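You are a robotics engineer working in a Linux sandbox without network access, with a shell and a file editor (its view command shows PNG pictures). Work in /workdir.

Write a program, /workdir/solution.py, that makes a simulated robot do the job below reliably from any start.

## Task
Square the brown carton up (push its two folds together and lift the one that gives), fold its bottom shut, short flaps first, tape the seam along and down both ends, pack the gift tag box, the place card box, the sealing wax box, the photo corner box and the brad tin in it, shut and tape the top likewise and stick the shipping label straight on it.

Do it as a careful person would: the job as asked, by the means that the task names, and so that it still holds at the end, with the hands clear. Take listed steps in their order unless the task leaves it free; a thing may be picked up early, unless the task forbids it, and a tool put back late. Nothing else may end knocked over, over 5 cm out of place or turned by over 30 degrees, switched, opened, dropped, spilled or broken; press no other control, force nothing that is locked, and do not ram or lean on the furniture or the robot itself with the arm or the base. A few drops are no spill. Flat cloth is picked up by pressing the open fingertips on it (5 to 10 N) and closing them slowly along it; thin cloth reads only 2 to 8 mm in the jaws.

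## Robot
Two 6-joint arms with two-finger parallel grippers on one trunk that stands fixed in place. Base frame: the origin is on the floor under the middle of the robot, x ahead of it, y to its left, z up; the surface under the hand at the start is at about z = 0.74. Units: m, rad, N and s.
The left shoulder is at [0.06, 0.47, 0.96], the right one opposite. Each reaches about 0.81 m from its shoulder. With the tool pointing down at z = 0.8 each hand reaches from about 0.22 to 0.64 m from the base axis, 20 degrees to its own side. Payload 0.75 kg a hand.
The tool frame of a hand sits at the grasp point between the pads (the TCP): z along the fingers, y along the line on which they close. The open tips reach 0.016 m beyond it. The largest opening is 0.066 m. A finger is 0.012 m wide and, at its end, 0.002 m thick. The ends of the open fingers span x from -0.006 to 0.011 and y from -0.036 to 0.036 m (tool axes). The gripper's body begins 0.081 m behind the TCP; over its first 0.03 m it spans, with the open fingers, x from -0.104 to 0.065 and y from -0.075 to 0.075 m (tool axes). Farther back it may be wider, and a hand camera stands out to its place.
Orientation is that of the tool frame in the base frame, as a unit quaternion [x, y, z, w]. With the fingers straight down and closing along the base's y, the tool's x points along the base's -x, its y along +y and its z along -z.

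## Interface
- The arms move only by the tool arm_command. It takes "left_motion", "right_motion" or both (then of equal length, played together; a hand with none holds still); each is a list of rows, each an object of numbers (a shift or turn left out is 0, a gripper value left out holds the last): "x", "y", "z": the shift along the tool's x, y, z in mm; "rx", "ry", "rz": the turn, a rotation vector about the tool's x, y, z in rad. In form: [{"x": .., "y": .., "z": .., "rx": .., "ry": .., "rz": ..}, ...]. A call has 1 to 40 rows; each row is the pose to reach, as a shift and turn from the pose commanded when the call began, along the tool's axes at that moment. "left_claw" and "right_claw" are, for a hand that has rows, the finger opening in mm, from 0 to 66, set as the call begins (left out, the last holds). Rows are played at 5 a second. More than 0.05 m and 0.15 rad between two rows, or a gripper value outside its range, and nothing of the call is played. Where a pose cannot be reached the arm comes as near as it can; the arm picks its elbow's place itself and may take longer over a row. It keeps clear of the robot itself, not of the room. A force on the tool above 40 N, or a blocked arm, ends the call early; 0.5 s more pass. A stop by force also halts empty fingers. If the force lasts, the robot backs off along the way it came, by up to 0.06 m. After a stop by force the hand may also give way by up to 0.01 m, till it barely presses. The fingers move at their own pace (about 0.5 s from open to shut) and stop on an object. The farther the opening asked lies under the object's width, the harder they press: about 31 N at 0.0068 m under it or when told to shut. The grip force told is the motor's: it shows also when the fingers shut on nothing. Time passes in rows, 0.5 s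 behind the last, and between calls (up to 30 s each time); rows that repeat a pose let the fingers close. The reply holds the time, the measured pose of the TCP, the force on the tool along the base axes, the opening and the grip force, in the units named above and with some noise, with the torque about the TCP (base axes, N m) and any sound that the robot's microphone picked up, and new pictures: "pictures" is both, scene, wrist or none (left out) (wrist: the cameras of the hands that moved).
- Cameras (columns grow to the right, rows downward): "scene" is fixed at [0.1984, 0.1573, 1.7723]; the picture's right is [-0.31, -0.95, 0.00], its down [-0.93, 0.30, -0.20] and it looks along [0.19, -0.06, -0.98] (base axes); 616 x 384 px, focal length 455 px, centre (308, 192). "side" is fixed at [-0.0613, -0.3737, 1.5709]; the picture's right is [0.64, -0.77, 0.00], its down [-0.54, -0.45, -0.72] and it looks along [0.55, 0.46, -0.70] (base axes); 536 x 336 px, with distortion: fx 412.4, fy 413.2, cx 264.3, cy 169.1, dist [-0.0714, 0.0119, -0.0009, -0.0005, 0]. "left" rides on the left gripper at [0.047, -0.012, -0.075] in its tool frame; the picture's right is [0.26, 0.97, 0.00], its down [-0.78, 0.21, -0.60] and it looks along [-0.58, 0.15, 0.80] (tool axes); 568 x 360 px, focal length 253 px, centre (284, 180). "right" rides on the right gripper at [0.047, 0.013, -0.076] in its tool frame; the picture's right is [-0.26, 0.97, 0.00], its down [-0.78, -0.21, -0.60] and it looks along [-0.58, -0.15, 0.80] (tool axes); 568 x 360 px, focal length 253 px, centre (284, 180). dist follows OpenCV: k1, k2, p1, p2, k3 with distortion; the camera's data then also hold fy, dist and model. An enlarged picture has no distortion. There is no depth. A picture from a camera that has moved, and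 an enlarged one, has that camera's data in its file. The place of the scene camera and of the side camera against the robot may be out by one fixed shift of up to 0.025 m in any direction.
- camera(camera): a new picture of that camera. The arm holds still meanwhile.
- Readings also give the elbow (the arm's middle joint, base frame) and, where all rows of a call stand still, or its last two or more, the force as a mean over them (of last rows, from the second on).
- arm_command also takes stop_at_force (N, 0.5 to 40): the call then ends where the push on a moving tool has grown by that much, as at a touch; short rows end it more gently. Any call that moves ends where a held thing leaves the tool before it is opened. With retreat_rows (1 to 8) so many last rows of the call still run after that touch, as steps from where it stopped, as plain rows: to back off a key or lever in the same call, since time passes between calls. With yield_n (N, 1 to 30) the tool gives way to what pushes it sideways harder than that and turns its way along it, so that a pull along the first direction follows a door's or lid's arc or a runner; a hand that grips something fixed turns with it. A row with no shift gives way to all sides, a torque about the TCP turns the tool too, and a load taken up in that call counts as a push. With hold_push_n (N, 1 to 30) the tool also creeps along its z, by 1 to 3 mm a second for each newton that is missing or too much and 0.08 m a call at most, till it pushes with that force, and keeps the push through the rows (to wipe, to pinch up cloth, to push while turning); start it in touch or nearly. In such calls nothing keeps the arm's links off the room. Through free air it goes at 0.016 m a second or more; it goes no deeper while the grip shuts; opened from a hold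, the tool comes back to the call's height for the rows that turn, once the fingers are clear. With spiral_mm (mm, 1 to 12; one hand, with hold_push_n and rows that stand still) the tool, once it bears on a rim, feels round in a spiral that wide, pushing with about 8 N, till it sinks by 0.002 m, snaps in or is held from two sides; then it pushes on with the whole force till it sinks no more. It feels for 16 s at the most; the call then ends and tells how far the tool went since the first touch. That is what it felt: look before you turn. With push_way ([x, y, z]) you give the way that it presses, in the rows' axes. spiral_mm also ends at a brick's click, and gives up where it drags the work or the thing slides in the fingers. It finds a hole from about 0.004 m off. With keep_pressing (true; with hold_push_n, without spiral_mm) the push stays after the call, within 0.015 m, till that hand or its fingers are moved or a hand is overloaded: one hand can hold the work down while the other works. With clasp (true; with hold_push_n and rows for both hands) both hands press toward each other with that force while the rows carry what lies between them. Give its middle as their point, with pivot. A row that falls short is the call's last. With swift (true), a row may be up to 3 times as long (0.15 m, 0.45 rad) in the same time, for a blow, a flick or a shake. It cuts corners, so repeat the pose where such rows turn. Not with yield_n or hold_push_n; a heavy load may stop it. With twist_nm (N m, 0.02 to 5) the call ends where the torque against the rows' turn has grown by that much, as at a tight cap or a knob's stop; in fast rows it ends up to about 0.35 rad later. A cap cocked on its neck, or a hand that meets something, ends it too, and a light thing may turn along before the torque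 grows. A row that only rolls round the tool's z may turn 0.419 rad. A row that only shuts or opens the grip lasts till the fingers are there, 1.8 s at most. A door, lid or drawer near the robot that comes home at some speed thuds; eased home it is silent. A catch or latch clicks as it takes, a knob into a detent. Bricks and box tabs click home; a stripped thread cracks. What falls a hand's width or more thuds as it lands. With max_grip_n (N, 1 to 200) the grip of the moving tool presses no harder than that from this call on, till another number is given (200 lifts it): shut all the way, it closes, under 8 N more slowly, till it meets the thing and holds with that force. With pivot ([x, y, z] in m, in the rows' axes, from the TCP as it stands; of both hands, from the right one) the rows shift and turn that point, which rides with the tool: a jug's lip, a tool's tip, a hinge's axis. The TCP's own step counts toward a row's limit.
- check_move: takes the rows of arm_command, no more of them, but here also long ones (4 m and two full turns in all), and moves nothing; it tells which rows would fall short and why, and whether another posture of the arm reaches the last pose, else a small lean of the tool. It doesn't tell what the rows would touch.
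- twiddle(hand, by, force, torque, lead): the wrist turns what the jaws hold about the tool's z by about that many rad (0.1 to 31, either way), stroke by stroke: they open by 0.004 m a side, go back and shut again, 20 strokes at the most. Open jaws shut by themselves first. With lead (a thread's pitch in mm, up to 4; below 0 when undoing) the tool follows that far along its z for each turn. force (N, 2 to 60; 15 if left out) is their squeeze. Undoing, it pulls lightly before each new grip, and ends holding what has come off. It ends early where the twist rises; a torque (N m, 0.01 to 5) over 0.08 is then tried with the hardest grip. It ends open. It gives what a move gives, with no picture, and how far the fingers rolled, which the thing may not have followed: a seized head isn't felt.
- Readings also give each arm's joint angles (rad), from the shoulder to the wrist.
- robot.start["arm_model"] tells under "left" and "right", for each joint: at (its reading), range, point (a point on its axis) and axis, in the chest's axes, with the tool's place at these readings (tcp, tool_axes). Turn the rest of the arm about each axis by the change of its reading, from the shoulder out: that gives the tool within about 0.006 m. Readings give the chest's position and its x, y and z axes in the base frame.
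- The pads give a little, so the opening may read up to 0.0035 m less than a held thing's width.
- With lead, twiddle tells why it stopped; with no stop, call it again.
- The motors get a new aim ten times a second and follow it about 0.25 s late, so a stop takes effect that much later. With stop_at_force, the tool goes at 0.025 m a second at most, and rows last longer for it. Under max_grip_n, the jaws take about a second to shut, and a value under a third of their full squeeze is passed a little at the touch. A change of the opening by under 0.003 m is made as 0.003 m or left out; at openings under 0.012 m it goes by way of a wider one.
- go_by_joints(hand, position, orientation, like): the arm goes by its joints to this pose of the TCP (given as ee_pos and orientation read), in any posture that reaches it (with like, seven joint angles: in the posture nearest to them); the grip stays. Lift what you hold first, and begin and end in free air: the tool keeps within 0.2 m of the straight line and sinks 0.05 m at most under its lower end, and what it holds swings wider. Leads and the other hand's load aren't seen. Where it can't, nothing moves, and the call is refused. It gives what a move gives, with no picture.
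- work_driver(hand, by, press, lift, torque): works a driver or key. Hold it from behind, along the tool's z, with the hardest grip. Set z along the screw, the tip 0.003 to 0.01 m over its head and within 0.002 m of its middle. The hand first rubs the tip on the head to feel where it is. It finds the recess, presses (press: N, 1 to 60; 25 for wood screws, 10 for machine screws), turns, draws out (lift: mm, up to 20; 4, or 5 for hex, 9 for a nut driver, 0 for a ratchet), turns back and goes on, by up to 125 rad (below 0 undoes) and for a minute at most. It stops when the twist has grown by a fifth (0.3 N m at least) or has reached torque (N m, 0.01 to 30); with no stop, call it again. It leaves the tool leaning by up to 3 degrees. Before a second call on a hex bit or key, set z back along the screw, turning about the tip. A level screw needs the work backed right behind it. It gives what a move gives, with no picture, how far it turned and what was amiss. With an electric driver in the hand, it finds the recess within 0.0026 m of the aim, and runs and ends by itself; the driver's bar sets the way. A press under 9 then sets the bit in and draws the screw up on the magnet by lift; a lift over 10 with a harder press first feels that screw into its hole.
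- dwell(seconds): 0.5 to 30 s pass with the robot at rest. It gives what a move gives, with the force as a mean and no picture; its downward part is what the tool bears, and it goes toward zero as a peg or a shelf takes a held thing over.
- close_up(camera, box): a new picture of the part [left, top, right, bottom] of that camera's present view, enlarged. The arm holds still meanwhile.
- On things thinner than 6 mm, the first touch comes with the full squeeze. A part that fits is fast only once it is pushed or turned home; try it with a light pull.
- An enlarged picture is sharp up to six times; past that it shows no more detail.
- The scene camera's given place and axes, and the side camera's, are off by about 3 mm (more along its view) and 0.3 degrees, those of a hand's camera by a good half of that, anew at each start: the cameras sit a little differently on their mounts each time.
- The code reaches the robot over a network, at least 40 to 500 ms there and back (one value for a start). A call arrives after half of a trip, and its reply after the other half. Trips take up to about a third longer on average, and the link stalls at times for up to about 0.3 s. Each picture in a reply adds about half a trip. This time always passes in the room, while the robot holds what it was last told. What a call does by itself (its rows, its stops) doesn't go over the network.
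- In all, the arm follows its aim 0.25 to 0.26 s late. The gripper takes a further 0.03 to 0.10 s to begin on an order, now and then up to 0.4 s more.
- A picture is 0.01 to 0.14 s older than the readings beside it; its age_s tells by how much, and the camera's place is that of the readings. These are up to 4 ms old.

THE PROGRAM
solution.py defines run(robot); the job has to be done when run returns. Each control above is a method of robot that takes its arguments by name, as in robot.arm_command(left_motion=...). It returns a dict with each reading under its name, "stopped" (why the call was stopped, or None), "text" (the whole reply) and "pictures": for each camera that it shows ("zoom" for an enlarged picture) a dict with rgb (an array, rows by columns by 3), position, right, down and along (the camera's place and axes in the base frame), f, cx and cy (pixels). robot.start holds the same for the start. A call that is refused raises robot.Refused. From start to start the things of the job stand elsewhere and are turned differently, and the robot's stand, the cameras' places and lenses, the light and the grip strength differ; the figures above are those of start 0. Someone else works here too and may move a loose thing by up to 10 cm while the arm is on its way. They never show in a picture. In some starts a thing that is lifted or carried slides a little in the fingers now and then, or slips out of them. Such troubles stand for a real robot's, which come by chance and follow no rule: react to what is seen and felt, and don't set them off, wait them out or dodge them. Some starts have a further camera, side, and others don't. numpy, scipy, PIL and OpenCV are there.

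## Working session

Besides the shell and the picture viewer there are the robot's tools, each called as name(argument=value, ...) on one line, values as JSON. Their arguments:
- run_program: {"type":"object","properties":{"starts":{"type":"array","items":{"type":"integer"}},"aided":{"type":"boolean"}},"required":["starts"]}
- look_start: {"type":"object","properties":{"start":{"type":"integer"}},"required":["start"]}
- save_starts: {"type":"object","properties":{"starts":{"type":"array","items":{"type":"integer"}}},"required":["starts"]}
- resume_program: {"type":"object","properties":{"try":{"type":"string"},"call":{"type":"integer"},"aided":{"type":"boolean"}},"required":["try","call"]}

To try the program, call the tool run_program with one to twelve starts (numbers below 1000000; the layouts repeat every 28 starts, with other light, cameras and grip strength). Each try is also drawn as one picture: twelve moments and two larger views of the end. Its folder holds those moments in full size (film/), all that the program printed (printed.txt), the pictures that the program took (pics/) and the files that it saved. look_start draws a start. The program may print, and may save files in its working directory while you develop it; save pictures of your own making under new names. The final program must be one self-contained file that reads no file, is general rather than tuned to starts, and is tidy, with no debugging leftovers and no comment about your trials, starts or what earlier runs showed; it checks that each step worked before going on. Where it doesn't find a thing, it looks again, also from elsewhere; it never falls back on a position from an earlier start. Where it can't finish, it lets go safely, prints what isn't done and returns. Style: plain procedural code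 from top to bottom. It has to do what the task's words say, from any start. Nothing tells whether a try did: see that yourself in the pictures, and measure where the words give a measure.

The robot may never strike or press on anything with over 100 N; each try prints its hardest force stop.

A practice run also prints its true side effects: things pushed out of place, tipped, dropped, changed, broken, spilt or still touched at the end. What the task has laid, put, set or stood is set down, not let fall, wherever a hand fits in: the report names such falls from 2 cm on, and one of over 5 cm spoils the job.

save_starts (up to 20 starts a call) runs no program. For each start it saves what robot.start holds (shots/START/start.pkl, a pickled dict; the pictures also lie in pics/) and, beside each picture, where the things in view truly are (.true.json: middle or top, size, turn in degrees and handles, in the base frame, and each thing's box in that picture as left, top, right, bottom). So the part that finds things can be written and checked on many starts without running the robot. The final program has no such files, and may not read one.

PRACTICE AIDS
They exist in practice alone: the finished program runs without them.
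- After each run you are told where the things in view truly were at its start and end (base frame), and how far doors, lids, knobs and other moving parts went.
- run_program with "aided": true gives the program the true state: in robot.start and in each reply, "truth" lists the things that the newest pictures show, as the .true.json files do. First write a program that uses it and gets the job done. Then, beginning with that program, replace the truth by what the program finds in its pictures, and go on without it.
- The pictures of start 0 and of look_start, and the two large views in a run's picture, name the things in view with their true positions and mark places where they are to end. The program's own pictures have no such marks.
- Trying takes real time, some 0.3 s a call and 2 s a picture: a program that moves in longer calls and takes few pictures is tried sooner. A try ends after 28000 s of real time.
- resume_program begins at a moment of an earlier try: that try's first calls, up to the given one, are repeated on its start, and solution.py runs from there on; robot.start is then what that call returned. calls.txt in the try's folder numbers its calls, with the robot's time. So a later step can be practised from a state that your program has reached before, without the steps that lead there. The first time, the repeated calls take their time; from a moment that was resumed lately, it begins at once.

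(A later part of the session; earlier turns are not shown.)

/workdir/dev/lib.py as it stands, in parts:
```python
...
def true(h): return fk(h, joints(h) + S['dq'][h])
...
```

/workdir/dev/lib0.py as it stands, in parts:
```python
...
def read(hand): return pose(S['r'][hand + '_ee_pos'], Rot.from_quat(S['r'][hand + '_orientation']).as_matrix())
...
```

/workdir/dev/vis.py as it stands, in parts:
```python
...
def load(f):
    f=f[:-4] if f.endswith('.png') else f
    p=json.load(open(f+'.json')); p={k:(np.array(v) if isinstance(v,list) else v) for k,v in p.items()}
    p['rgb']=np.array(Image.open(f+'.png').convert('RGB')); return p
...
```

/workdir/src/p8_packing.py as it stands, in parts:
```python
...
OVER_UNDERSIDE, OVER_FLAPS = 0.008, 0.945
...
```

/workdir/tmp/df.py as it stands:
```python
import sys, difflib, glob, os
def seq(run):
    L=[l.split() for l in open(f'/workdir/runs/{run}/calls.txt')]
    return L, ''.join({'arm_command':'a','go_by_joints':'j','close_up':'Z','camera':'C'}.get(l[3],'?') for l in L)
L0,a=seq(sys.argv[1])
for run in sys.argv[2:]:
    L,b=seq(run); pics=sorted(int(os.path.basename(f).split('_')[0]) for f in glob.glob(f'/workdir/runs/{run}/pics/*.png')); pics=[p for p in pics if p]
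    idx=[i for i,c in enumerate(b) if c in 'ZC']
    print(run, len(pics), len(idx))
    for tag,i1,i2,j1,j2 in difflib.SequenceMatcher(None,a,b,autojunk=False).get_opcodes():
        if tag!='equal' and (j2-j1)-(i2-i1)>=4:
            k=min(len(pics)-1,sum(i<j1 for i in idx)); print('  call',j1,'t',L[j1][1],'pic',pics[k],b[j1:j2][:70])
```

View /workdir/tmp/a.png

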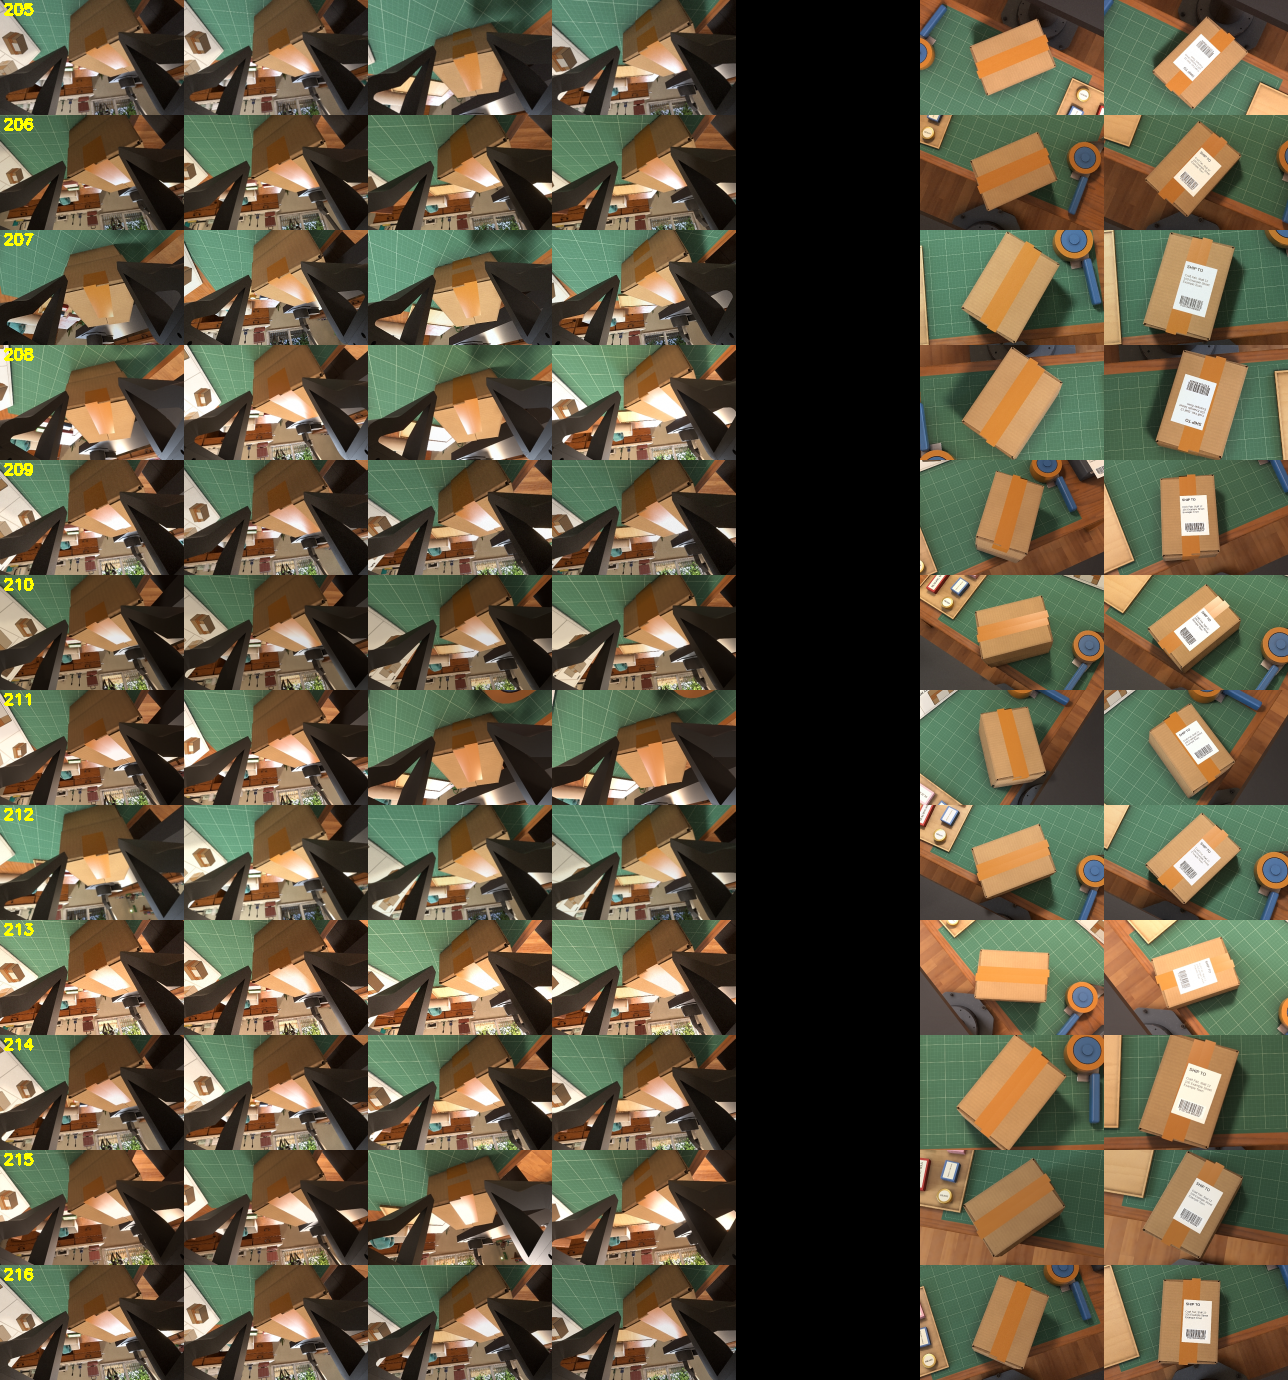

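View /workdir/runs/186_start215/film.png

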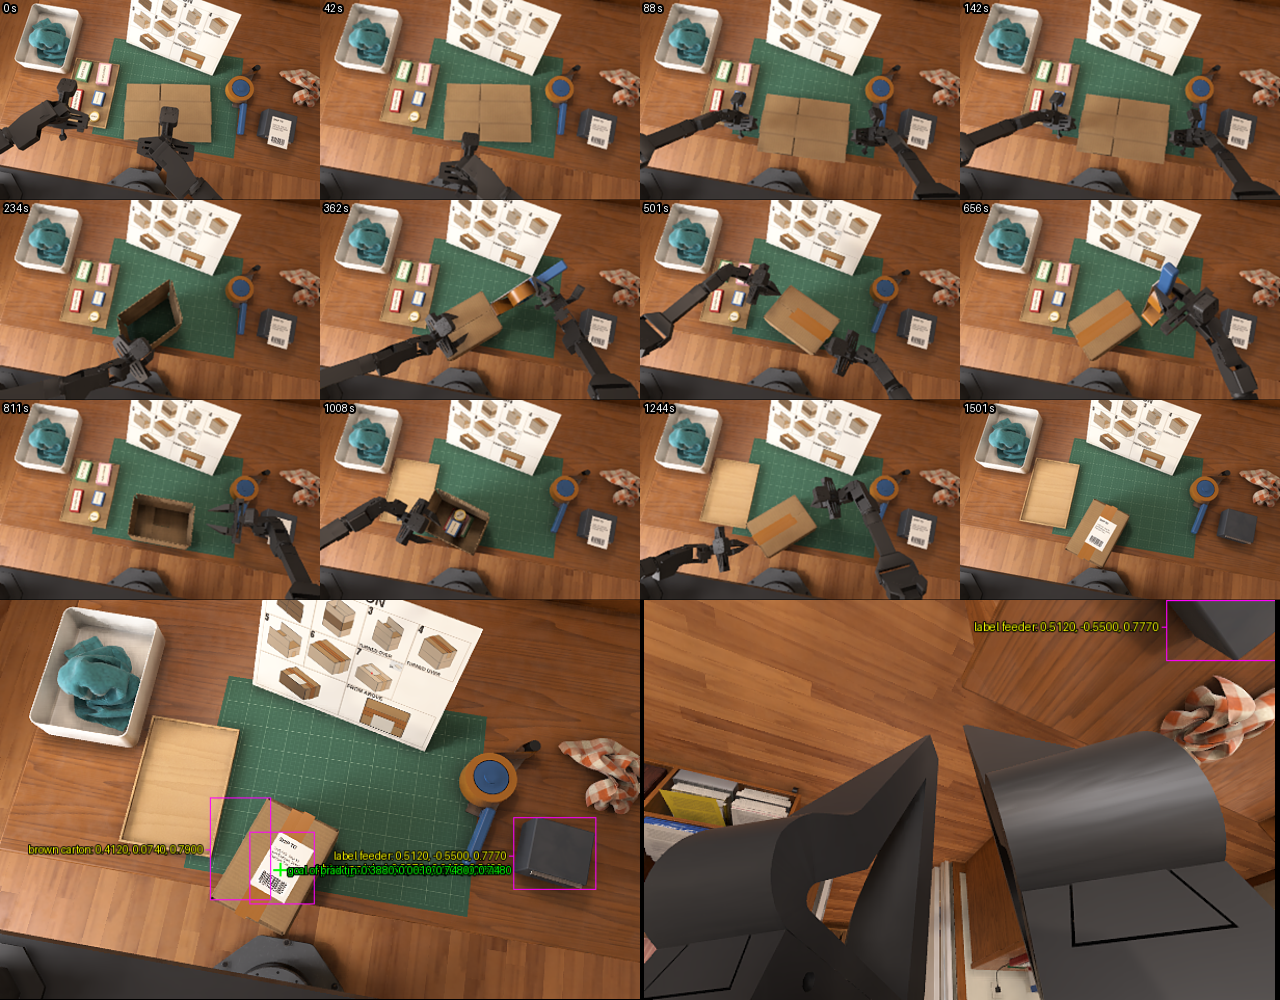

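```bash
cd /workdir && head -5 runs/186_start215/calls.txt | cut -c1-200; ls runs/186_start215; cat tmp/v3.py; python3 tmp/df.py 186_start205 186_start206 186_start207 186_start208 186_start210 186_start211 186_start213 186_start214 186_start216 2>&1 | cut -c1-140; python3 tmp/v3.py 186_start215 580 720 8 200
```

```text
1 2.5 s go_by_joints
2 5.3 s go_by_joints
3 5.4 s camera
4 5.6 s close_up
5 8.1 s go_by_joints
calls.txt
film
film.png
pics
printed.txt
solution.py
import sys, glob, os, cv2, numpy as np
from PIL import Image
run, lo, hi, cols, w = sys.argv[1], int(sys.argv[2]), int(sys.argv[3]), int(sys.argv[4]), int(sys.argv[5]); step = int(sys.argv[6]) if len(sys.argv) > 6 else 1
fs = sorted(glob.glob(f'/workdir/runs/{run}/pics/*.png'), key=lambda f: int(os.path.basename(f).split('_')[0]))
fs = [f for f in fs if lo <= int(os.path.basename(f).split('_')[0]) <= hi][::step]
h = int(w * 0.625); ims = []
for f in fs:
    im = cv2.resize(np.array(Image.open(f).convert('RGB')), (w, h), interpolation=cv2.INTER_AREA); cv2.putText(im, os.path.basename(f)[:-4], (3, 14), 0, 0.45, (255, 255, 0), 1); ims.append(im)
while len(ims) % cols: ims.append(np.zeros((h, w, 3), np.uint8))
Image.fromarray(np.vstack([np.hstack(ims[i:i + cols]) for i in range(0, len(ims), cols)])).save('/workdir/tmp/a.png'); print(len(fs))
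186_start206 211 211
  call 227 t 354.7 pic 267 aaZjjjjaZaaaZjjjjaZaaaZjjaZaaaZjjaZaaaZjjjjaZ
  call 367 t 579.4 pic 417 jjaZaaaZj
  call 475 t 756.4 pic 531 aaajZZjaCaaaaaaZjjZjaaaajZZjaCaaaZjjZj
  call 685 t 1081.4 pic 745 aZaaaZj
  call 794 t 1246.6 pic 857 aZaaaZjj
186_start207 198 198
  call 151 t 266.4 pic 192 aaaaaaaCZjjjCZjjaZaaaajjaCZaaaaaaaaaCZaaaaaaaaCZjajjjjjCZjCZaaaajjZZja
  call 341 t 579.6 pic 390 jaZaaaZjjjjjj
  call 360 t 622.3 pic 415 aajjjj
  call 376 t 657.5 pic 432 aajjjjZZZjaZaaaaaaaaaaajZjaCaaaa
  call 411 t 708.2 pic 462 ZjaaaaajjZZjaCaaaaaaZjjZjaaaajjZZjaCaaaZjjZjaaaaajZZjaCaaaZjjZjaaaajZZ
186_start208 200 200
  call 50 t 75.8 pic 67 jjaZaaaaaZjjaZaaaaaaaaajj
  call 147 t 255.4 pic 199 jjajj
  call 278 t 472.4 pic 327 jjjaZaaaZj
  call 473 t 804.2 pic 531 ajjZZjaCaaaaaaZjjZjaaaaajZZjaCaaaaZjjZj
186_start210 206 206
  call 70 t 103.2 pic 88 ZjjaZaaaaaZjjaZaaaaa
  call 148 t 249.2 pic 196 ajjj
  call 261 t 440.9 pic 303 ZjjjjjjaZaa
  call 480 t 813.7 pic 537 aajZZjaCaaaajZZjaCjZjaCaaaZjjZjaaaajZZjaCaaaZjjZjaaaaa
  call 540 t 913.8 pic 609 aaaaj
  call 801 t 1356.0 pic 876 jjjj
186_start211 198 198
  call 236 t 374.7 pic 274 ZjjjjaZaa
  call 423 t 671.9 pic 472 ZZjaCaaaaZjjZjaaaa
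  call 759 t 1181.3 pic 820 aZaaaZjjj
  call 786 t 1216.5 pic 858 jjjj
186_start213 204 204
  call 152 t 244.1 pic 192 aaaaaaaCZjjjCZjjaZaaaajjaCZaaaaaaaaCZaaaaaaaaCZjjajjjjjCZjCZaaaajjZZja
  call 316 t 494.3 pic 366 aaajjZZjaCjZZjjjaZaaaZjjjjjjaZaaaaaaaajjjjZjjjjaZaaaaajjjjZZZjaZaaaaaa
  call 633 t 980.1 pic 693 jjaZaaaZjjaZaaaZjj
  call 746 t 1149.9 pic 807 aZaaaZjjaZaaaZjjaZaaaZjj
186_start214 212 212
  call 428 t 718.6 pic 481 ZjaCaaajaajZZjaCj
  call 562 t 933.9 pic 627 aaaaaaaCZaCZjCZaaaajjZZZjjaCaaa
  call 664 t 1093.8 pic 728 jjaZaaaZ
186_start216 200 200
  call 235 t 395.9 pic 275 ZjjjjjjaZaa
  call 401 t 683.4 pic 452 jZjaC
  call 408 t 692.3 pic 460 aaZjjZj
  call 657 t 1106.1 pic 717 aZaaaZjj
  call 760 t 1270.2 pic 824 aZaaaZjjj
29
```

View /workdir/tmp/a.png

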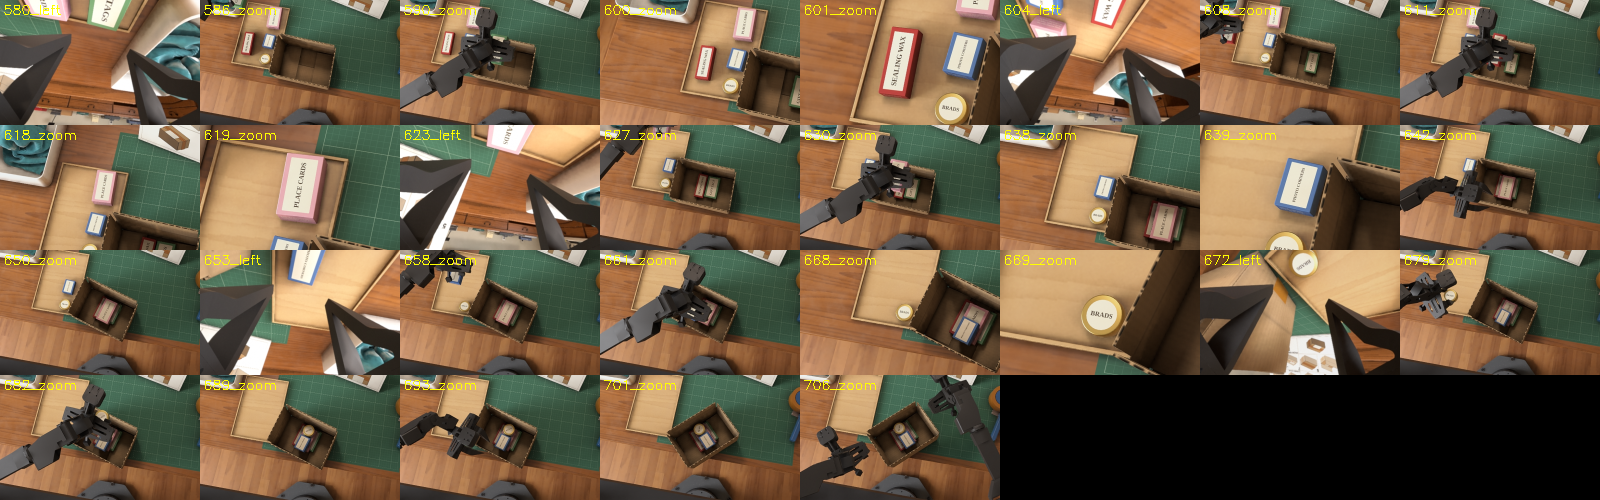

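```bash
cd /workdir; sed -n 1,260p src/p8_packing.py; cat src/p9_run.py
```

```text
# ------------------------------------------------------------------ packing

# The things are stacked in the middle, where the short flaps don't reach when they are creased. For each: its place along
# and across the carton, the height of its underside when let go, how far from its middle it is held, and the hand's best tilt.
STACK = {'gift tag box': (-0.023, 0.012, 0.759, 0.025, 22), 'sealing wax box': (0.031, 0.009, 0.761, 0.028, 22),
         'place card box': (-0.003, 0.005, 0.783, 0.027, 12), 'photo corner box': (-0.002, -0.022, 0.811, 0.02, 4),
         'brad tin': (-0.002, 0.035, 0.811, 0, 12)}
OVER_UNDERSIDE, OVER_FLAPS = 0.008, 0.945


def opening_for(name):
    return min(0.066, ITEMS[name][1] + 0.016)


def grasping_ways(name, off, tilts, lifted):
    """Ways for the left hand to come down on a thing, so far beyond its middle, and to lift it to this height."""
    spot = SPOT[name]
    turns = (0, -25, 25, -50, 50, -75, 75) if name == 'brad tin' else [wrap(spot[2], 180) + half for half in (0, -180, 180)]
    return [[tip(np.r_[spot[:2], z + OVER_UNDERSIDE] + off * heading(turn), tool(turn, tilt))
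             for z in (TRAY_FLOOR + 0.08, TRAY_FLOOR, lifted)] for tilt in tilts for turn in turns if abs(turn) < 150]


def picking_way(name):
    off, best = STACK[name][3:]
    tilts = sorted(range(max(best - 10, 0), 31, 2), key=lambda tilt: abs(tilt - best - 0.5))
    return choose('left', grasping_ways(name, off, tilts, OVER_FLAPS), opening_for(name), (name, 'tray', 'table'), 0.04)


def packing_way(spot, name, picking, more=0):
    """The left hand, tilted as in picking a thing up if the carton has room for that, lowers it in, shifts it and sets it down."""
    along, across, z, off, best = STACK[name]
    tilt = np.clip(np.arccos(np.clip(-picking[0][2, 2], -1, 1)) / DEG, best, 22) + more
    return [tip(at(spot, shift, across + off, level + OVER_UNDERSIDE), tool(spot[2] - 90, tilt))
            for shift, level in ((0, OVER_FLAPS), (0, z + 0.03), (along, z + 0.022), (along, z))]


def make_room(names):
    """See that the carton stands where the left hand reaches into it, but is not in its way at the things."""
    pickings = {name: picking_way(name) for name in names}
    hands = np.vstack([apply(way[1], hand_points('left', 0.066)) for way in pickings.values()])

    def margins(spot):
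        return ([ease('left', packing_way(spot, name, way)[::3])[0] for name, way in pickings.items()]
                + [4 * floor_room(spot), 2 * (spot[0] - STATE['mat'][0] + 0.18), 0.25 - 0.005 * abs(spot[2] - 90),
                   5 * distance(hands, spot, LENGTH / 2, BREADTH / 2, 0.915) - 0.02, spare('left', drag_way([spot]), 0.04, ('carton',))])

    now = min(margins(SPOT['carton'][:3]))
    if now < 0.03:
        starts = [(x, SPOT['tray'][1] - y, turn) for x in (0.36, 0.4) for y in (0.23, 0.26, 0.29, 0.32, 0.36) for turn in (75, 90, 105)]
        goal = best_plan(margins, starts, [0.02, 0.02, 6])
        if min(margins(goal)) < 0.035 and len(names) > 1:
            make_room(names[:-1])
        elif min(margins(goal)) > now + 0.015:
            drag_to(goal)


def holds(name):
    return abs(width('left') - ITEMS[name][1] + 0.001) < 0.005


def pick_up(name, way):
    """Tells whether the left hand has lifted the thing."""
    over, down, up = STATE['picking'] = way[:3]
    approach('left', way, opening_for(name))
    if not still_in_view(name, 'left'):
        return False
    go(0.015, left=down)
    settle('left')
    if not blocked('left'):
        jaws(left=0)
    if holds(name):
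        go(0.02, left=up)
    if not holds(name):
        jaws(left=opening_for(name))
        go(left=up)
        return False
    del BLOCKS[name]
    ARM['left']['held'] = apply(inverse(down) @ placed(SPOT[name]), shape_of(name)[0][0][1])
    return True


def put_thing_down():
    name = STATE['to pack'][0]
    over, down, up = STATE['picking']
    approach('left', [up, down])
    go(0.015, left=down)
    ARM['left']['held'] = np.zeros((0, 3))
    jaws(left=opening_for(name))
    go(left=up)
    remember(name, SPOT[name])


def bring_back(name):
    """Fetch a thing that has got too far off to be packed from there, and set it down where it first lay."""
    spot, first = SPOT[name], STATE['first spots'][name]
    goal = np.r_[first[:2], spot[2] + wrap(first[2] - spot[2], 180)]
    back = placed(goal, 0.004) @ inverse(placed(spot))
    ways = [way + [back @ way[2], back @ way[1]] for way in grasping_ways(name, 0, (35, 45, 55), 0.8)]
    way = max(ways, key=lambda way: min(ease('left', way)[0], 8 * room('left', way[:3], opening_for(name), (name, 'tray', 'table')), 0.04))
    if pick_up(name, way):
        go(left=way[3])
        STATE['picking'], SPOT[name] = [back @ T for T in way[:3]], goal
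        put_thing_down()


def search_thing(name):
    """Find a thing to pack that may have fallen, however it has come to rest."""
    def best(pictures, guess, reach):
        fits = {}
        for REST[name] in ITEM_RESTS:
            fits[REST[name]] = fit_thing(name, pictures, guess, reach, 180)
        REST[name] = max(fits, key=lambda rest: fits[rest][2])
        return fits[REST[name]][:2]

    first = STATE['first spots'][name]
    for step in None, (0, 0), (0, -0.1), (0.1, 0), (-0.1, 0), tuple(see_carton()[:2] - first[:2]):
        spot = best([look_down(first[:2] + step) if step else look_at(around(first, 0.25), 0)], first, 0.3)[0]
        BLOCKS[name] = [part_of(spot, 0, 0, 0.05, 0.05, 0.85)]
        near = look_down(spot)
        park()
        spot, match = best([look_at(around(spot, 0.1), 0), near], spot, 0.05)
        if match > 0.22:
            return remember(name, spot)
    raise Failed(f'the {name} is not to be seen')


def topple(name):
    """Push over a thing that stands on its side or end, to where there is room for it."""
    (spot, a, b, top), skip = BLOCKS[name][0], (name, 'tray', 'table')
    middle = np.r_[spot[:2], top - 0.009]

    def worth(way):
        fallen = corners((-a, 0, a), way * (b + np.linspace(0, top - TRAY_FLOOR, 5)), (TRAY_FLOOR,))
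        free = min(clearance(apply(placed(spot), fallen), skip), clearance(middle[None] - way * (b + 0.02) * heading(spot[2] + 90), skip))
        return min(free, 0.005) + 0.002 * way * np.sign((STATE['first spots'][name] - spot)[:2] @ heading(spot[2] + 90)[:2]) + 0.001 * way

    toward = max((1, -1), key=worth) * heading(spot[2] + 90)
    nudge('left', middle - (b + 0.015) * toward, 0.05 * toward, name)


def carry_over(way):
    """Bring a thing over the carton, so high that it clears the flaps even if it hangs from the fingers."""
    start = ease('left', way)[1]
    if start is None:
        raise Failed('the left hand cannot reach into the carton')
    for q in ARM['left']['q'], start:
        travel('left', q - [0, 0.16, 0, 0, 0, 0])
    return start


def pack_one(name):
    """Put one thing into the carton. Tells whether it got there."""
    if not pick_up(name, picking_way(name)):
        return False
    spot = see_carton()
    ways = [packing_way(spot, name, STATE['picking'], more) for more in (0, 4, 8)]
    over, *down = way = max(ways, key=lambda way: min(ease('left', way)[0], 0.02))
    start = carry_over(way)
    if not holds(name):
        ARM['left']['held'] = np.zeros((0, 3))
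        return False
    if not still_there(0.016):
        raise Failed('the carton has been moved')
    hop('left', start)
    go(0.015, left=down[:-1])
    settle('left')
    if not blocked('left'):
        go(0.01, left=down[-1])
    if holds(name) and actual('left')[2, 3] - down[-1][2, 3] > 0.018:
        raise Failed(f'the {name} does not go down into the carton')
    ARM['left']['held'] = np.zeros((0, 3))
    jaws(left=min(0.066, ITEMS[name][1] + 0.008))
    go(0.015, left=[shifted(down[-1], 0.045 * Z), over])
    return True


def pack():
    left = STATE.setdefault('to pack', list(STACK))
    STATE.setdefault('first spots', dict(SPOT))
    for _ in range(len(left) + 8):
        park()
        name, before = left[0], STATE.get('tried')
        STATE['tried'] = name
        if name == before:
            search_thing(name)
        else:
            look_for(name, swing=88)
        if distance(np.r_[SPOT[name][:2], TABLE][None], *BLOCKS['carton'][0]) < -0.015:
            del BLOCKS[left.pop(0)]
        elif 'label' not in REST[name]:
            topple(name)
        elif ease('left', picking_way(name))[0] < -0.03:
            bring_back(name)
        else:
            make_room(left)
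            if pack_one(name):
                left.pop(0)
        if not left:
            park()
            return see_carton()
    raise Failed(f'the {left[0]} could not be packed')


# ------------------------------------------------------------------ the label

def pinching(spot, z, turn, tilt, roll=0, back=0.0):
    """The right hand's fingertips above and below the near right corner of a label at this spot and height."""
    corner = apply(placed(spot, z), [-0.048 - 0.002 * (turn > 80), -0.022, 0])
    return tip(corner - back * heading(spot[2] + turn), tool(spot[2] + turn, tilt, roll - 90))


def label_place(spot):
    return np.r_[at(spot, 0, -0.015, 0)[:2], spot[2] - 180]


def laying_way(place, turn, flip):
    """The label comes down with its hanging end held up, and is levelled as it lands. Then the open fingers are drawn off it."""
    return [pinching(place, on_top(place, 0, 0, up)[2], turn, 65, flip + roll, back) for up, roll, back in
            ((0.12, 0, 0), (0.08, -25, 0), (0.045, -20, 0), (0.025, -10, 0), (0.008, 0, 0), (0.012, 0, 0.05), (0.1, 0, 0.06))]


def dab(spot, along, across):
    """The left hand's fingertips on the label."""
    return tip(on_top(spot, along, across - 0.015, 0.002), tool(-80, 40))


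def peeling_ways(spot):
    """Ways to pinch the label and draw it off its feeder, by the fingers' angle to its length, the hand's roll and its tilt."""
    drawn = np.r_[spot[:2] + 0.02 * heading(spot[2])[:2], spot[2]]
    stations = (spot, 0.1, 0.035), (spot, 0, 0.032), (spot, 0, 0), (spot, 0.02, 0), (drawn, 0.06, 0), (drawn, 0.2, 0)
    turns = [turn for turn in (65, 75) if room('right', laying_way(label_place(SPOT['carton']), turn, 0), 0.012, ('carton',)) > 0.012]
    return {(turn, flip, tilt): [pinching(place, LABEL_HEIGHT + up, turn, tilt, flip, back) for place, up, back in stations]
            for flip in (0, 180) for turn in turns + [85] for tilt in (70, 65, 60)}


def label_on_feeder():
    picture = look_at(around(SPOT['label'], 0.1, LABEL_HEIGHT), 0)
    face = corners(np.arange(-0.05, 0.05, 0.005), np.arange(-0.03, 0.03, 0.005), (LABEL_HEIGHT,))
    return sample(picture, share(picture, 'white'), apply(placed(SPOT['label']), face)).mean() > 0.5


def peel_label():
    """Take the label off its feeder. Gives the angle between the fingers and the label's length, and the hand's roll."""
    for _ in range(4):
        look_for('label')
        spot = SPOT['label']
        ways = peeling_ways(spot)
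        tried = STATE.setdefault('pinches tried', [])
        way = choose('right', [way for key, way in ways.items() if key[:2] not in tried[-1:]], 0.02, ('feeder',), 0.22)
        tried.append(next(key[:2] for key, option in ways.items() if option is way))
        approach('right', way, 0.02)
        go(0.02, right=way[1])
        settle('right')
        if blocked('right'):
            raise Failed('something is in the way beside the label')
        look_for('label', reach=0.03, swing=8)
        if apart(SPOT['label'], spot) > 0.008:
            go(right=way[0])


# ------------------------------------------------------------------ the job

STEPS = [(calibrate, 'calibrating'), (look_round, 'finding the things'), (square_up, 'squaring the carton up'),
         (stand_on_top, 'standing it on its top'), (fold_shut, 'folding its bottom shut'), (lay_strip, 'taping its bottom from one end'),
         (turn_round, 'turning it round'), (lay_strip, 'taping its bottom from the other end'), (stand_upright, 'standing it upright'),
         (pack, 'packing it'), (fold_shut, 'folding its top shut'), (lay_strip, 'taping its top from one end'),
         (turn_round, 'turning it round'), (lay_strip, 'taping its top from the other end'), (stick_label, 'sticking the label on'),
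         (tidy_gun, 'putting the tape gun back')]


def get_clear(hand, by):
    """Raise a hand: straight up where the arm can, else by its shoulder."""
    try:
        rise(hand, by=by)
    except Failed:
        hop(hand, ARM[hand]['q'] - [0, 2 * by, 0, 0, 0, 0])


def let_go():
    """After a mishap: stop pressing, put down what the hands hold, and take them away."""
    for hand in SIDE:
        push(hand, np.zeros(3))
        halted(hand)
    for hand in 'right', 'left':
        if len(ARM[hand]['held']) and hand == 'left':
            get_clear(hand, max(0.02, OVER_FLAPS + 0.07 - aim(hand)[2, 3]))
            put_thing_down()
        elif len(ARM[hand]['held']):
            get_clear(hand, 0.06)
            if 'pinch' not in STATE:
                put_gun_back()
        elif gap(aim(hand), forward(hand, HOME))[0] > 0.05:
            if width(hand) > ARM[hand]['opening'] + 0.004:
                jaws(**{hand: min(width(hand) + 0.02, 0.066)})
            get_clear(hand, np.clip(1 - aim(hand)[2, 3], 0.02, 0.14))
        park(hand)


def attempt(step):
    """Do a step. Gives the reason if it fails."""
    try:
        step()
    except Exception as why:
        return str(why) or type(why).__name__


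def run(robot):
    begin(robot)
    for number, (step, _) in enumerate(STEPS):
        for _ in range(6):
            trouble = attempt(step)
            if not trouble:
                break
            for _ in range(3):
                if not attempt(let_go):
                    break
        else:
            print(f'Stopped, as {trouble}. Not done: ' + ', '.join(name for _, name in STEPS[number:]) + '.')
            break
    for doubt in STATE['doubts']:
        print(f'Perhaps not done: {doubt}.')
```

```bash
cd /workdir && grep -n "ITEMS\b" src/*.py | head -20; grep -n -A4 "^ITEMS" src/*.py; grep -n "^LENGTH\|^TRAY_FLOOR\|^TABLE\|HEIGHT =" src/*.py; grep -n -A22 "^def hand_points" src/*.py | cut -c1-190; grep -n -A8 "^def tip\b\|^def tip(\|^def tool(" src/*.py | cut -c1-190
```

```text
src/p4_seeing.py:9:ITEMS = {'place card box': (0.095, 0.055, 0.03, 'pink red'), 'gift tag box': (0.09, 0.052, 0.028, 'green mat'),
src/p4_seeing.py:15:REST = dict.fromkeys(ITEMS, 'label up')
src/p4_seeing.py:124:    length, breadth, height, paints = ITEMS[name]
src/p4_seeing.py:163:    clues = [[clue(picture, names) * (unhidden(picture) if name in ITEMS else 1) for names in paints] for picture in pictures]
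src/p4_seeing.py:169:        hidden = name in ITEMS and (bodies[1][1].mean(0) - bodies[0][1].mean(0)) @ (picture['pose'][:3, 3] - bodies[1][1].mean(0)) < -1e-6
src/p4_seeing.py:368:    for name in ITEMS:
src/p4_seeing.py:370:    outlines = np.vstack([apply(placed(SPOT[name]), shape_of(name)[0][0][1]) for name in ITEMS])
src/p4_seeing.py:371:    remember('tray', bounding((0, 0, np.median([SPOT[name][2] for name in ITEMS])), outlines)[0])
src/p8_packing.py:14:    return min(0.066, ITEMS[name][1] + 0.016)
src/p8_packing.py:60:    return abs(width('left') - ITEMS[name][1] + 0.001) < 0.005
src/p8_packing.py:174:    jaws(left=min(0.066, ITEMS[name][1] + 0.008))
src/p4_seeing.py:9:ITEMS = {'place card box': (0.095, 0.055, 0.03, 'pink red'), 'gift tag box': (0.09, 0.052, 0.028, 'green mat'),
src/p4_seeing.py-10-         'sealing wax box': (0.1, 0.04, 0.024, 'red'), 'photo corner box': (0.06, 0.045, 0.026, 'blue'),
src/p4_seeing.py-11-         'brad tin': (0.046, 0.046, 0.022, 'card wood orange')}
src/p4_seeing.py-12-# The ways that such a thing may come to rest, and how each one rests now. One that stands has its label toward its -y.
src/p4_seeing.py-13-ITEM_RESTS = {'label up': np.eye(3), 'label down': rot(X, np.pi), 'on its side': rot(X, np.pi / 2),
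src/p1_core.py:17:TABLE = 0.74
src/p4_seeing.py:16:TRAY_FLOOR, LABEL_HEIGHT = 0.745, 0.815
src/p4_seeing.py:18:LENGTH, BREADTH, HEIGHT, FLAP = 0.227, 0.153, 0.096, (0.076, 0.072)
src/p1_core.py:182:def hand_points(hand, opening):
src/p1_core.py-183-    """Points on the outside of a hand, in its tool frame: rail, two cameras, motor, wrist and fingers."""
src/p1_core.py-184-    y = -0.012 * SIDE[hand]
src/p1_core.py-185-    parts = [shell((-0.022, 0.022), (-0.075, 0.075), (-0.1, -0.072), 0.03),
src/p1_core.py-186-             shell((0.036, 0.062), (y - 0.018, y + 0.018), (-0.09, -0.066), 0.04),
src/p1_core.py-187-             shell((-0.098, -0.065), (-0.022, 0.022), (-0.135, -0.098), 0.04),
src/p1_core.py-188-             shell((-0.122, -0.098), (-0.022, 0.022), (-0.135, -0.115), 0.05),
src/p1_core.py-189-             shell((-0.07, 0.036), (-0.03, 0.03), (-0.15, -0.113), 0.04),
src/p1_core.py-190-             shell((-0.035, 0.035), (-0.035, 0.035), (-0.235, -0.15), 0.04)]
src/p1_core.py-191-    for z in (0.016, 0.004, -0.012, -0.03, -0.046, -0.06):
src/p1_core.py-192-        t = min(1, (0.016 - z) / 0.062)
src/p1_core.py-193-        outer = opening / 2 + 0.002 + 0.023 * t
src/p1_core.py-194-        parts.append(corners((-0.004 - 0.023 * t, 0.008 + 0.019 * t), (-outer, outer), (z,)))
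src/p1_core.py-195-    return np.vstack(parts)
src/p1_core.py:90:def tool(azimuth, tilt, roll=0):
src/p1_core.py-91-    """Tool axes: the fingers lean by tilt from straight down toward azimuth; with no roll they close level."""
src/p1_core.py-92-    return rot(Z, azimuth * DEG) @ rot(Y, np.pi - tilt * DEG) @ rot(Z, roll * DEG)
src/p1_core.py-93-
src/p1_core.py-94-
src/p1_core.py:95:def tip(p, R):
src/p1_core.py-96-    """The tool pose that puts the fingertips at p."""
src/p1_core.py-97-    return pose(p - 0.016 * R[:, 2], R)
src/p1_core.py-98-
src/p1_core.py-99-
src/p1_core.py-100-def touch(p, R):
src/p1_core.py-101-    """The tool pose that puts the shut fingertips over p, with their lowest corner at its height."""
src/p1_core.py-102-    return tip(p - (corners((-0.004, 0.008), (-0.002, 0.002), (0,)) @ R[2]).min() * Z, R)
src/p1_core.py-103-
```

```bash
cd /workdir && sed -n 1,140p src/p6_flaps.py | cut -c1-175; python3 - <<'E'
import json,glob
f=sorted(glob.glob('/workdir/shots/*/*scene*.true.json')+glob.glob('/workdir/shots/*/pics/*scene*.true.json'))[0]
j=json.load(open(f))
for t in (j if isinstance(j,list) else j.get('things',j)):
    s=json.dumps(t)
    if any(k in s for k in ('box"','tin"','inside')) and any(k in s for k in ('gift','place card','sealing','photo','brad','inside')): print(s[:260])
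E
```

```text
# ------------------------------------------------------------------ folding the flaps

def on_top(spot, along, across, up):
    """A point given along and across the carton, and by its height over the shut flaps."""
    return at(spot, along, across, STANCES[STATE['stance']][1] + 0.0495 + up)


def drag_way(path):
    """The left hand pinches the near long flap, takes the carton along the path and leaves it."""
    way = [tip(on_top(spot, 0.02, -0.075, 0.045), tool(spot[2] + 180, 45)) for spot in path]
    return [shifted(way[0], 0.07 * Z)] + way + [shifted(way[-1], 0.07 * Z)]


def drag_to(goal):
    for _ in range(5):
        if apart(SPOT['carton'], goal) < 0.018:
            return
        way = drag_way(floor_path(goal))
        approach('left', way, 0.04)
        if not still_there():
            continue
        go(0.015, left=way[1])
        settle('left')
        jaws(left=0)
        go(0.01, 0.05, left=way[2:-1])
        settle('left')
        jaws(left=0.03)
        go(0.02, left=way[-1])
        expect_carton(STATE['stance'], goal)
        park('left')
        see_carton()
    raise Failed('the carton could not be moved to where it is taped')


def crease_ways(spot, hand):
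    """Ways for a hand to fold its short flap in with one finger, until both fingers stand astride the end wall."""
    arc = np.arange(0, 131, 10) * DEG
    inner = [(0.16, 0.11), (0.135, 0.04), *zip(0.11 - 0.042 * np.sin(arc) + 0.008 * np.cos(arc), 0.042 * np.cos(arc)),
             (0.075, -0.029), (0.075, 0.11)]
    return [[tip(on_top(spot, SIDE[hand] * (along + 0.033), 0.01 + 0.001 * tilt, up), tool(spot[2] - 90, tilt))
             for along, up in inner] for tilt in (10, 18, 25)]


def fold_short_flaps():
    """Fold both short flaps in and crease them against the end walls, so that they stay down."""
    ways = come_to_carton(lambda spot: {hand: choose(hand, crease_ways(spot, hand), 0.066, ('carton',)) for hand in SIDE}, 0.066)
    go(0.02, **{hand: way[1] for hand, way in ways.items()})
    go(0.009, **{hand: way[2:-1] for hand, way in ways.items()})
    settle(*SIDE)
    jaws(left=0.016, right=0.016)
    jaws(left=0.011, right=0.011)
    jaws(left=0.066, right=0.066)
    go(0.02, **{hand: way[-1] for hand, way in ways.items()})
    expect_carton(STATE['stance'], SPOT['carton'], SPOT['carton'][4:] * [1, 0, 1, 0] + [0, 90, 0, 90])


def long_flap_ways(spot, hand, angles):
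    """Ways for a fingertip to take a long flap, the left hand's the far one, through these angles."""
    side, arc = SIDE[hand], np.array(angles) * DEG
    outer = [(0.12, 0.1), (0.1, 0.058), *zip(0.075 - 0.058 * np.sin(arc) + 0.004 * np.cos(arc), 0.058 * np.cos(arc) + 0.004 * np.sin(arc))]
    return [[tip(on_top(spot, 0, side * across, up), tool(spot[2] + turn + 90 * side, 48)) for across, up in outer] for turn in (25, 35, 45)]


def fold_long_flaps():
    """Fold both long flaps down together. Tells whether they went all the way."""
    ways = come_to_carton(lambda spot: {hand: choose(hand, long_flap_ways(spot, hand, range(0, 96, 5)), 0, ('carton',), 0.05)
                                        for hand in SIDE}, 0)
    go(0.02, **{hand: way[1] for hand, way in ways.items()})
    go(0.01, **{hand: way[2:] for hand, way in ways.items()})
    short = max(gap(actual(hand), aim(hand))[0] for hand in SIDE)
    go(0.02, **{hand: way[-3:5:-2] + way[:1] for hand, way in ways.items()})
    expect_carton(STATE['stance'], SPOT['carton'], [45, 90, 45, 90])
    park()
    return short < 0.014 and see_carton()[[4, 6]].min() > 28


def fold_shut():
    plan_taping()
    drag_to(PLACE['taping'])
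    for _ in range(3):
        fold_short_flaps()
        park()
        see_carton()
        if fold_long_flaps():
            return
    raise Failed('the flaps do not go down')
{"name": "gift tag box", "centre": [0.537, 0.411, 0.759], "size": [0.052, 0.09, 0.028], "yaw": -97.0, "tilt": 0, "foot_top_z": [0.745, 0.773], "box": [137, 157, 168, 201]}
{"name": "brown carton inside", "top": [0.349, 0.089, 0.818], "size": [0.208, 0.138], "yaw": -76.0}
{"name": "place card box", "centre": [0.531, 0.321, 0.76], "size": [0.055, 0.095, 0.03], "yaw": -91.0, "tilt": 0, "foot_top_z": [0.745, 0.775], "box": [173, 146, 209, 194]}
{"name": "sealing wax box", "centre": [0.402, 0.42, 0.757], "size": [0.04, 0.1, 0.024], "yaw": -91.0, "tilt": 0, "foot_top_z": [0.745, 0.769], "box": [148, 212, 178, 261]}
{"name": "photo corner box", "centre": [0.421, 0.329, 0.758], "size": [0.045, 0.06, 0.026], "yaw": -97.0, "tilt": 0, "foot_top_z": [0.745, 0.771], "box": [188, 201, 213, 232]}
{"name": "brad tin", "centre": [0.341, 0.334, 0.756], "size": [0.046, 0.046, 0.022], "yaw": -94.0, "tilt": 0, "foot_top_z": [0.745, 0.767], "box": [196, 240, 219, 261]}
```

```bash
cd /workdir && python3 - <<'E'
p='src/p8_packing.py'; s=open(p).read()
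a=s.index("STACK = {"); b=s.index("OVER_UNDERSIDE, OVER_FLAPS")
s=s[:a]+"""STACK = {'gift tag box': (-0.031, 0.012, 0.759, 0.025, 22), 'place card box': (0.031, 0.01, 0.761, 0.027, 22),
         'sealing wax box': (-0.003, 0.005, 0.785, 0.028, 12), 'photo corner box': (-0.004, -0.022, 0.809, 0.02, 4),
         'brad tin': (-0.007, 0.035, 0.809, 0, 12)}
"""+s[b:]
open(p,'w').write(s)
E
./mk final && diff solution.py runs/183_start191/solution.py; grep -n "STACK" solution.py | cut -c1-120
```

```text
2237,2239c2237,2239
< STACK = {'gift tag box': (-0.031, 0.012, 0.759, 0.025, 22), 'place card box': (0.031, 0.01, 0.761, 0.027, 22),
<          'sealing wax box': (-0.003, 0.005, 0.785, 0.028, 12), 'photo corner box': (-0.004, -0.022, 0.809, 0.02, 4),
<          'brad tin': (-0.007, 0.035, 0.809, 0, 12)}
---
> STACK = {'gift tag box': (-0.023, 0.012, 0.759, 0.025, 22), 'sealing wax box': (0.031, 0.009, 0.761, 0.028, 22),
>          'place card box': (-0.003, 0.005, 0.783, 0.027, 12), 'photo corner box': (-0.002, -0.022, 0.811, 0.02, 4),
>          'brad tin': (-0.002, 0.035, 0.811, 0, 12)}
2237:STACK = {'gift tag box': (-0.031, 0.012, 0.759, 0.025, 22), 'place card box': (0.031, 0.01, 0.761, 0.027, 22),
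2256:    off, best = STACK[name][3:]
2263:    along, across, z, off, best = STACK[name]
2410:    left = STATE.setdefault('to pack', list(STACK))
```

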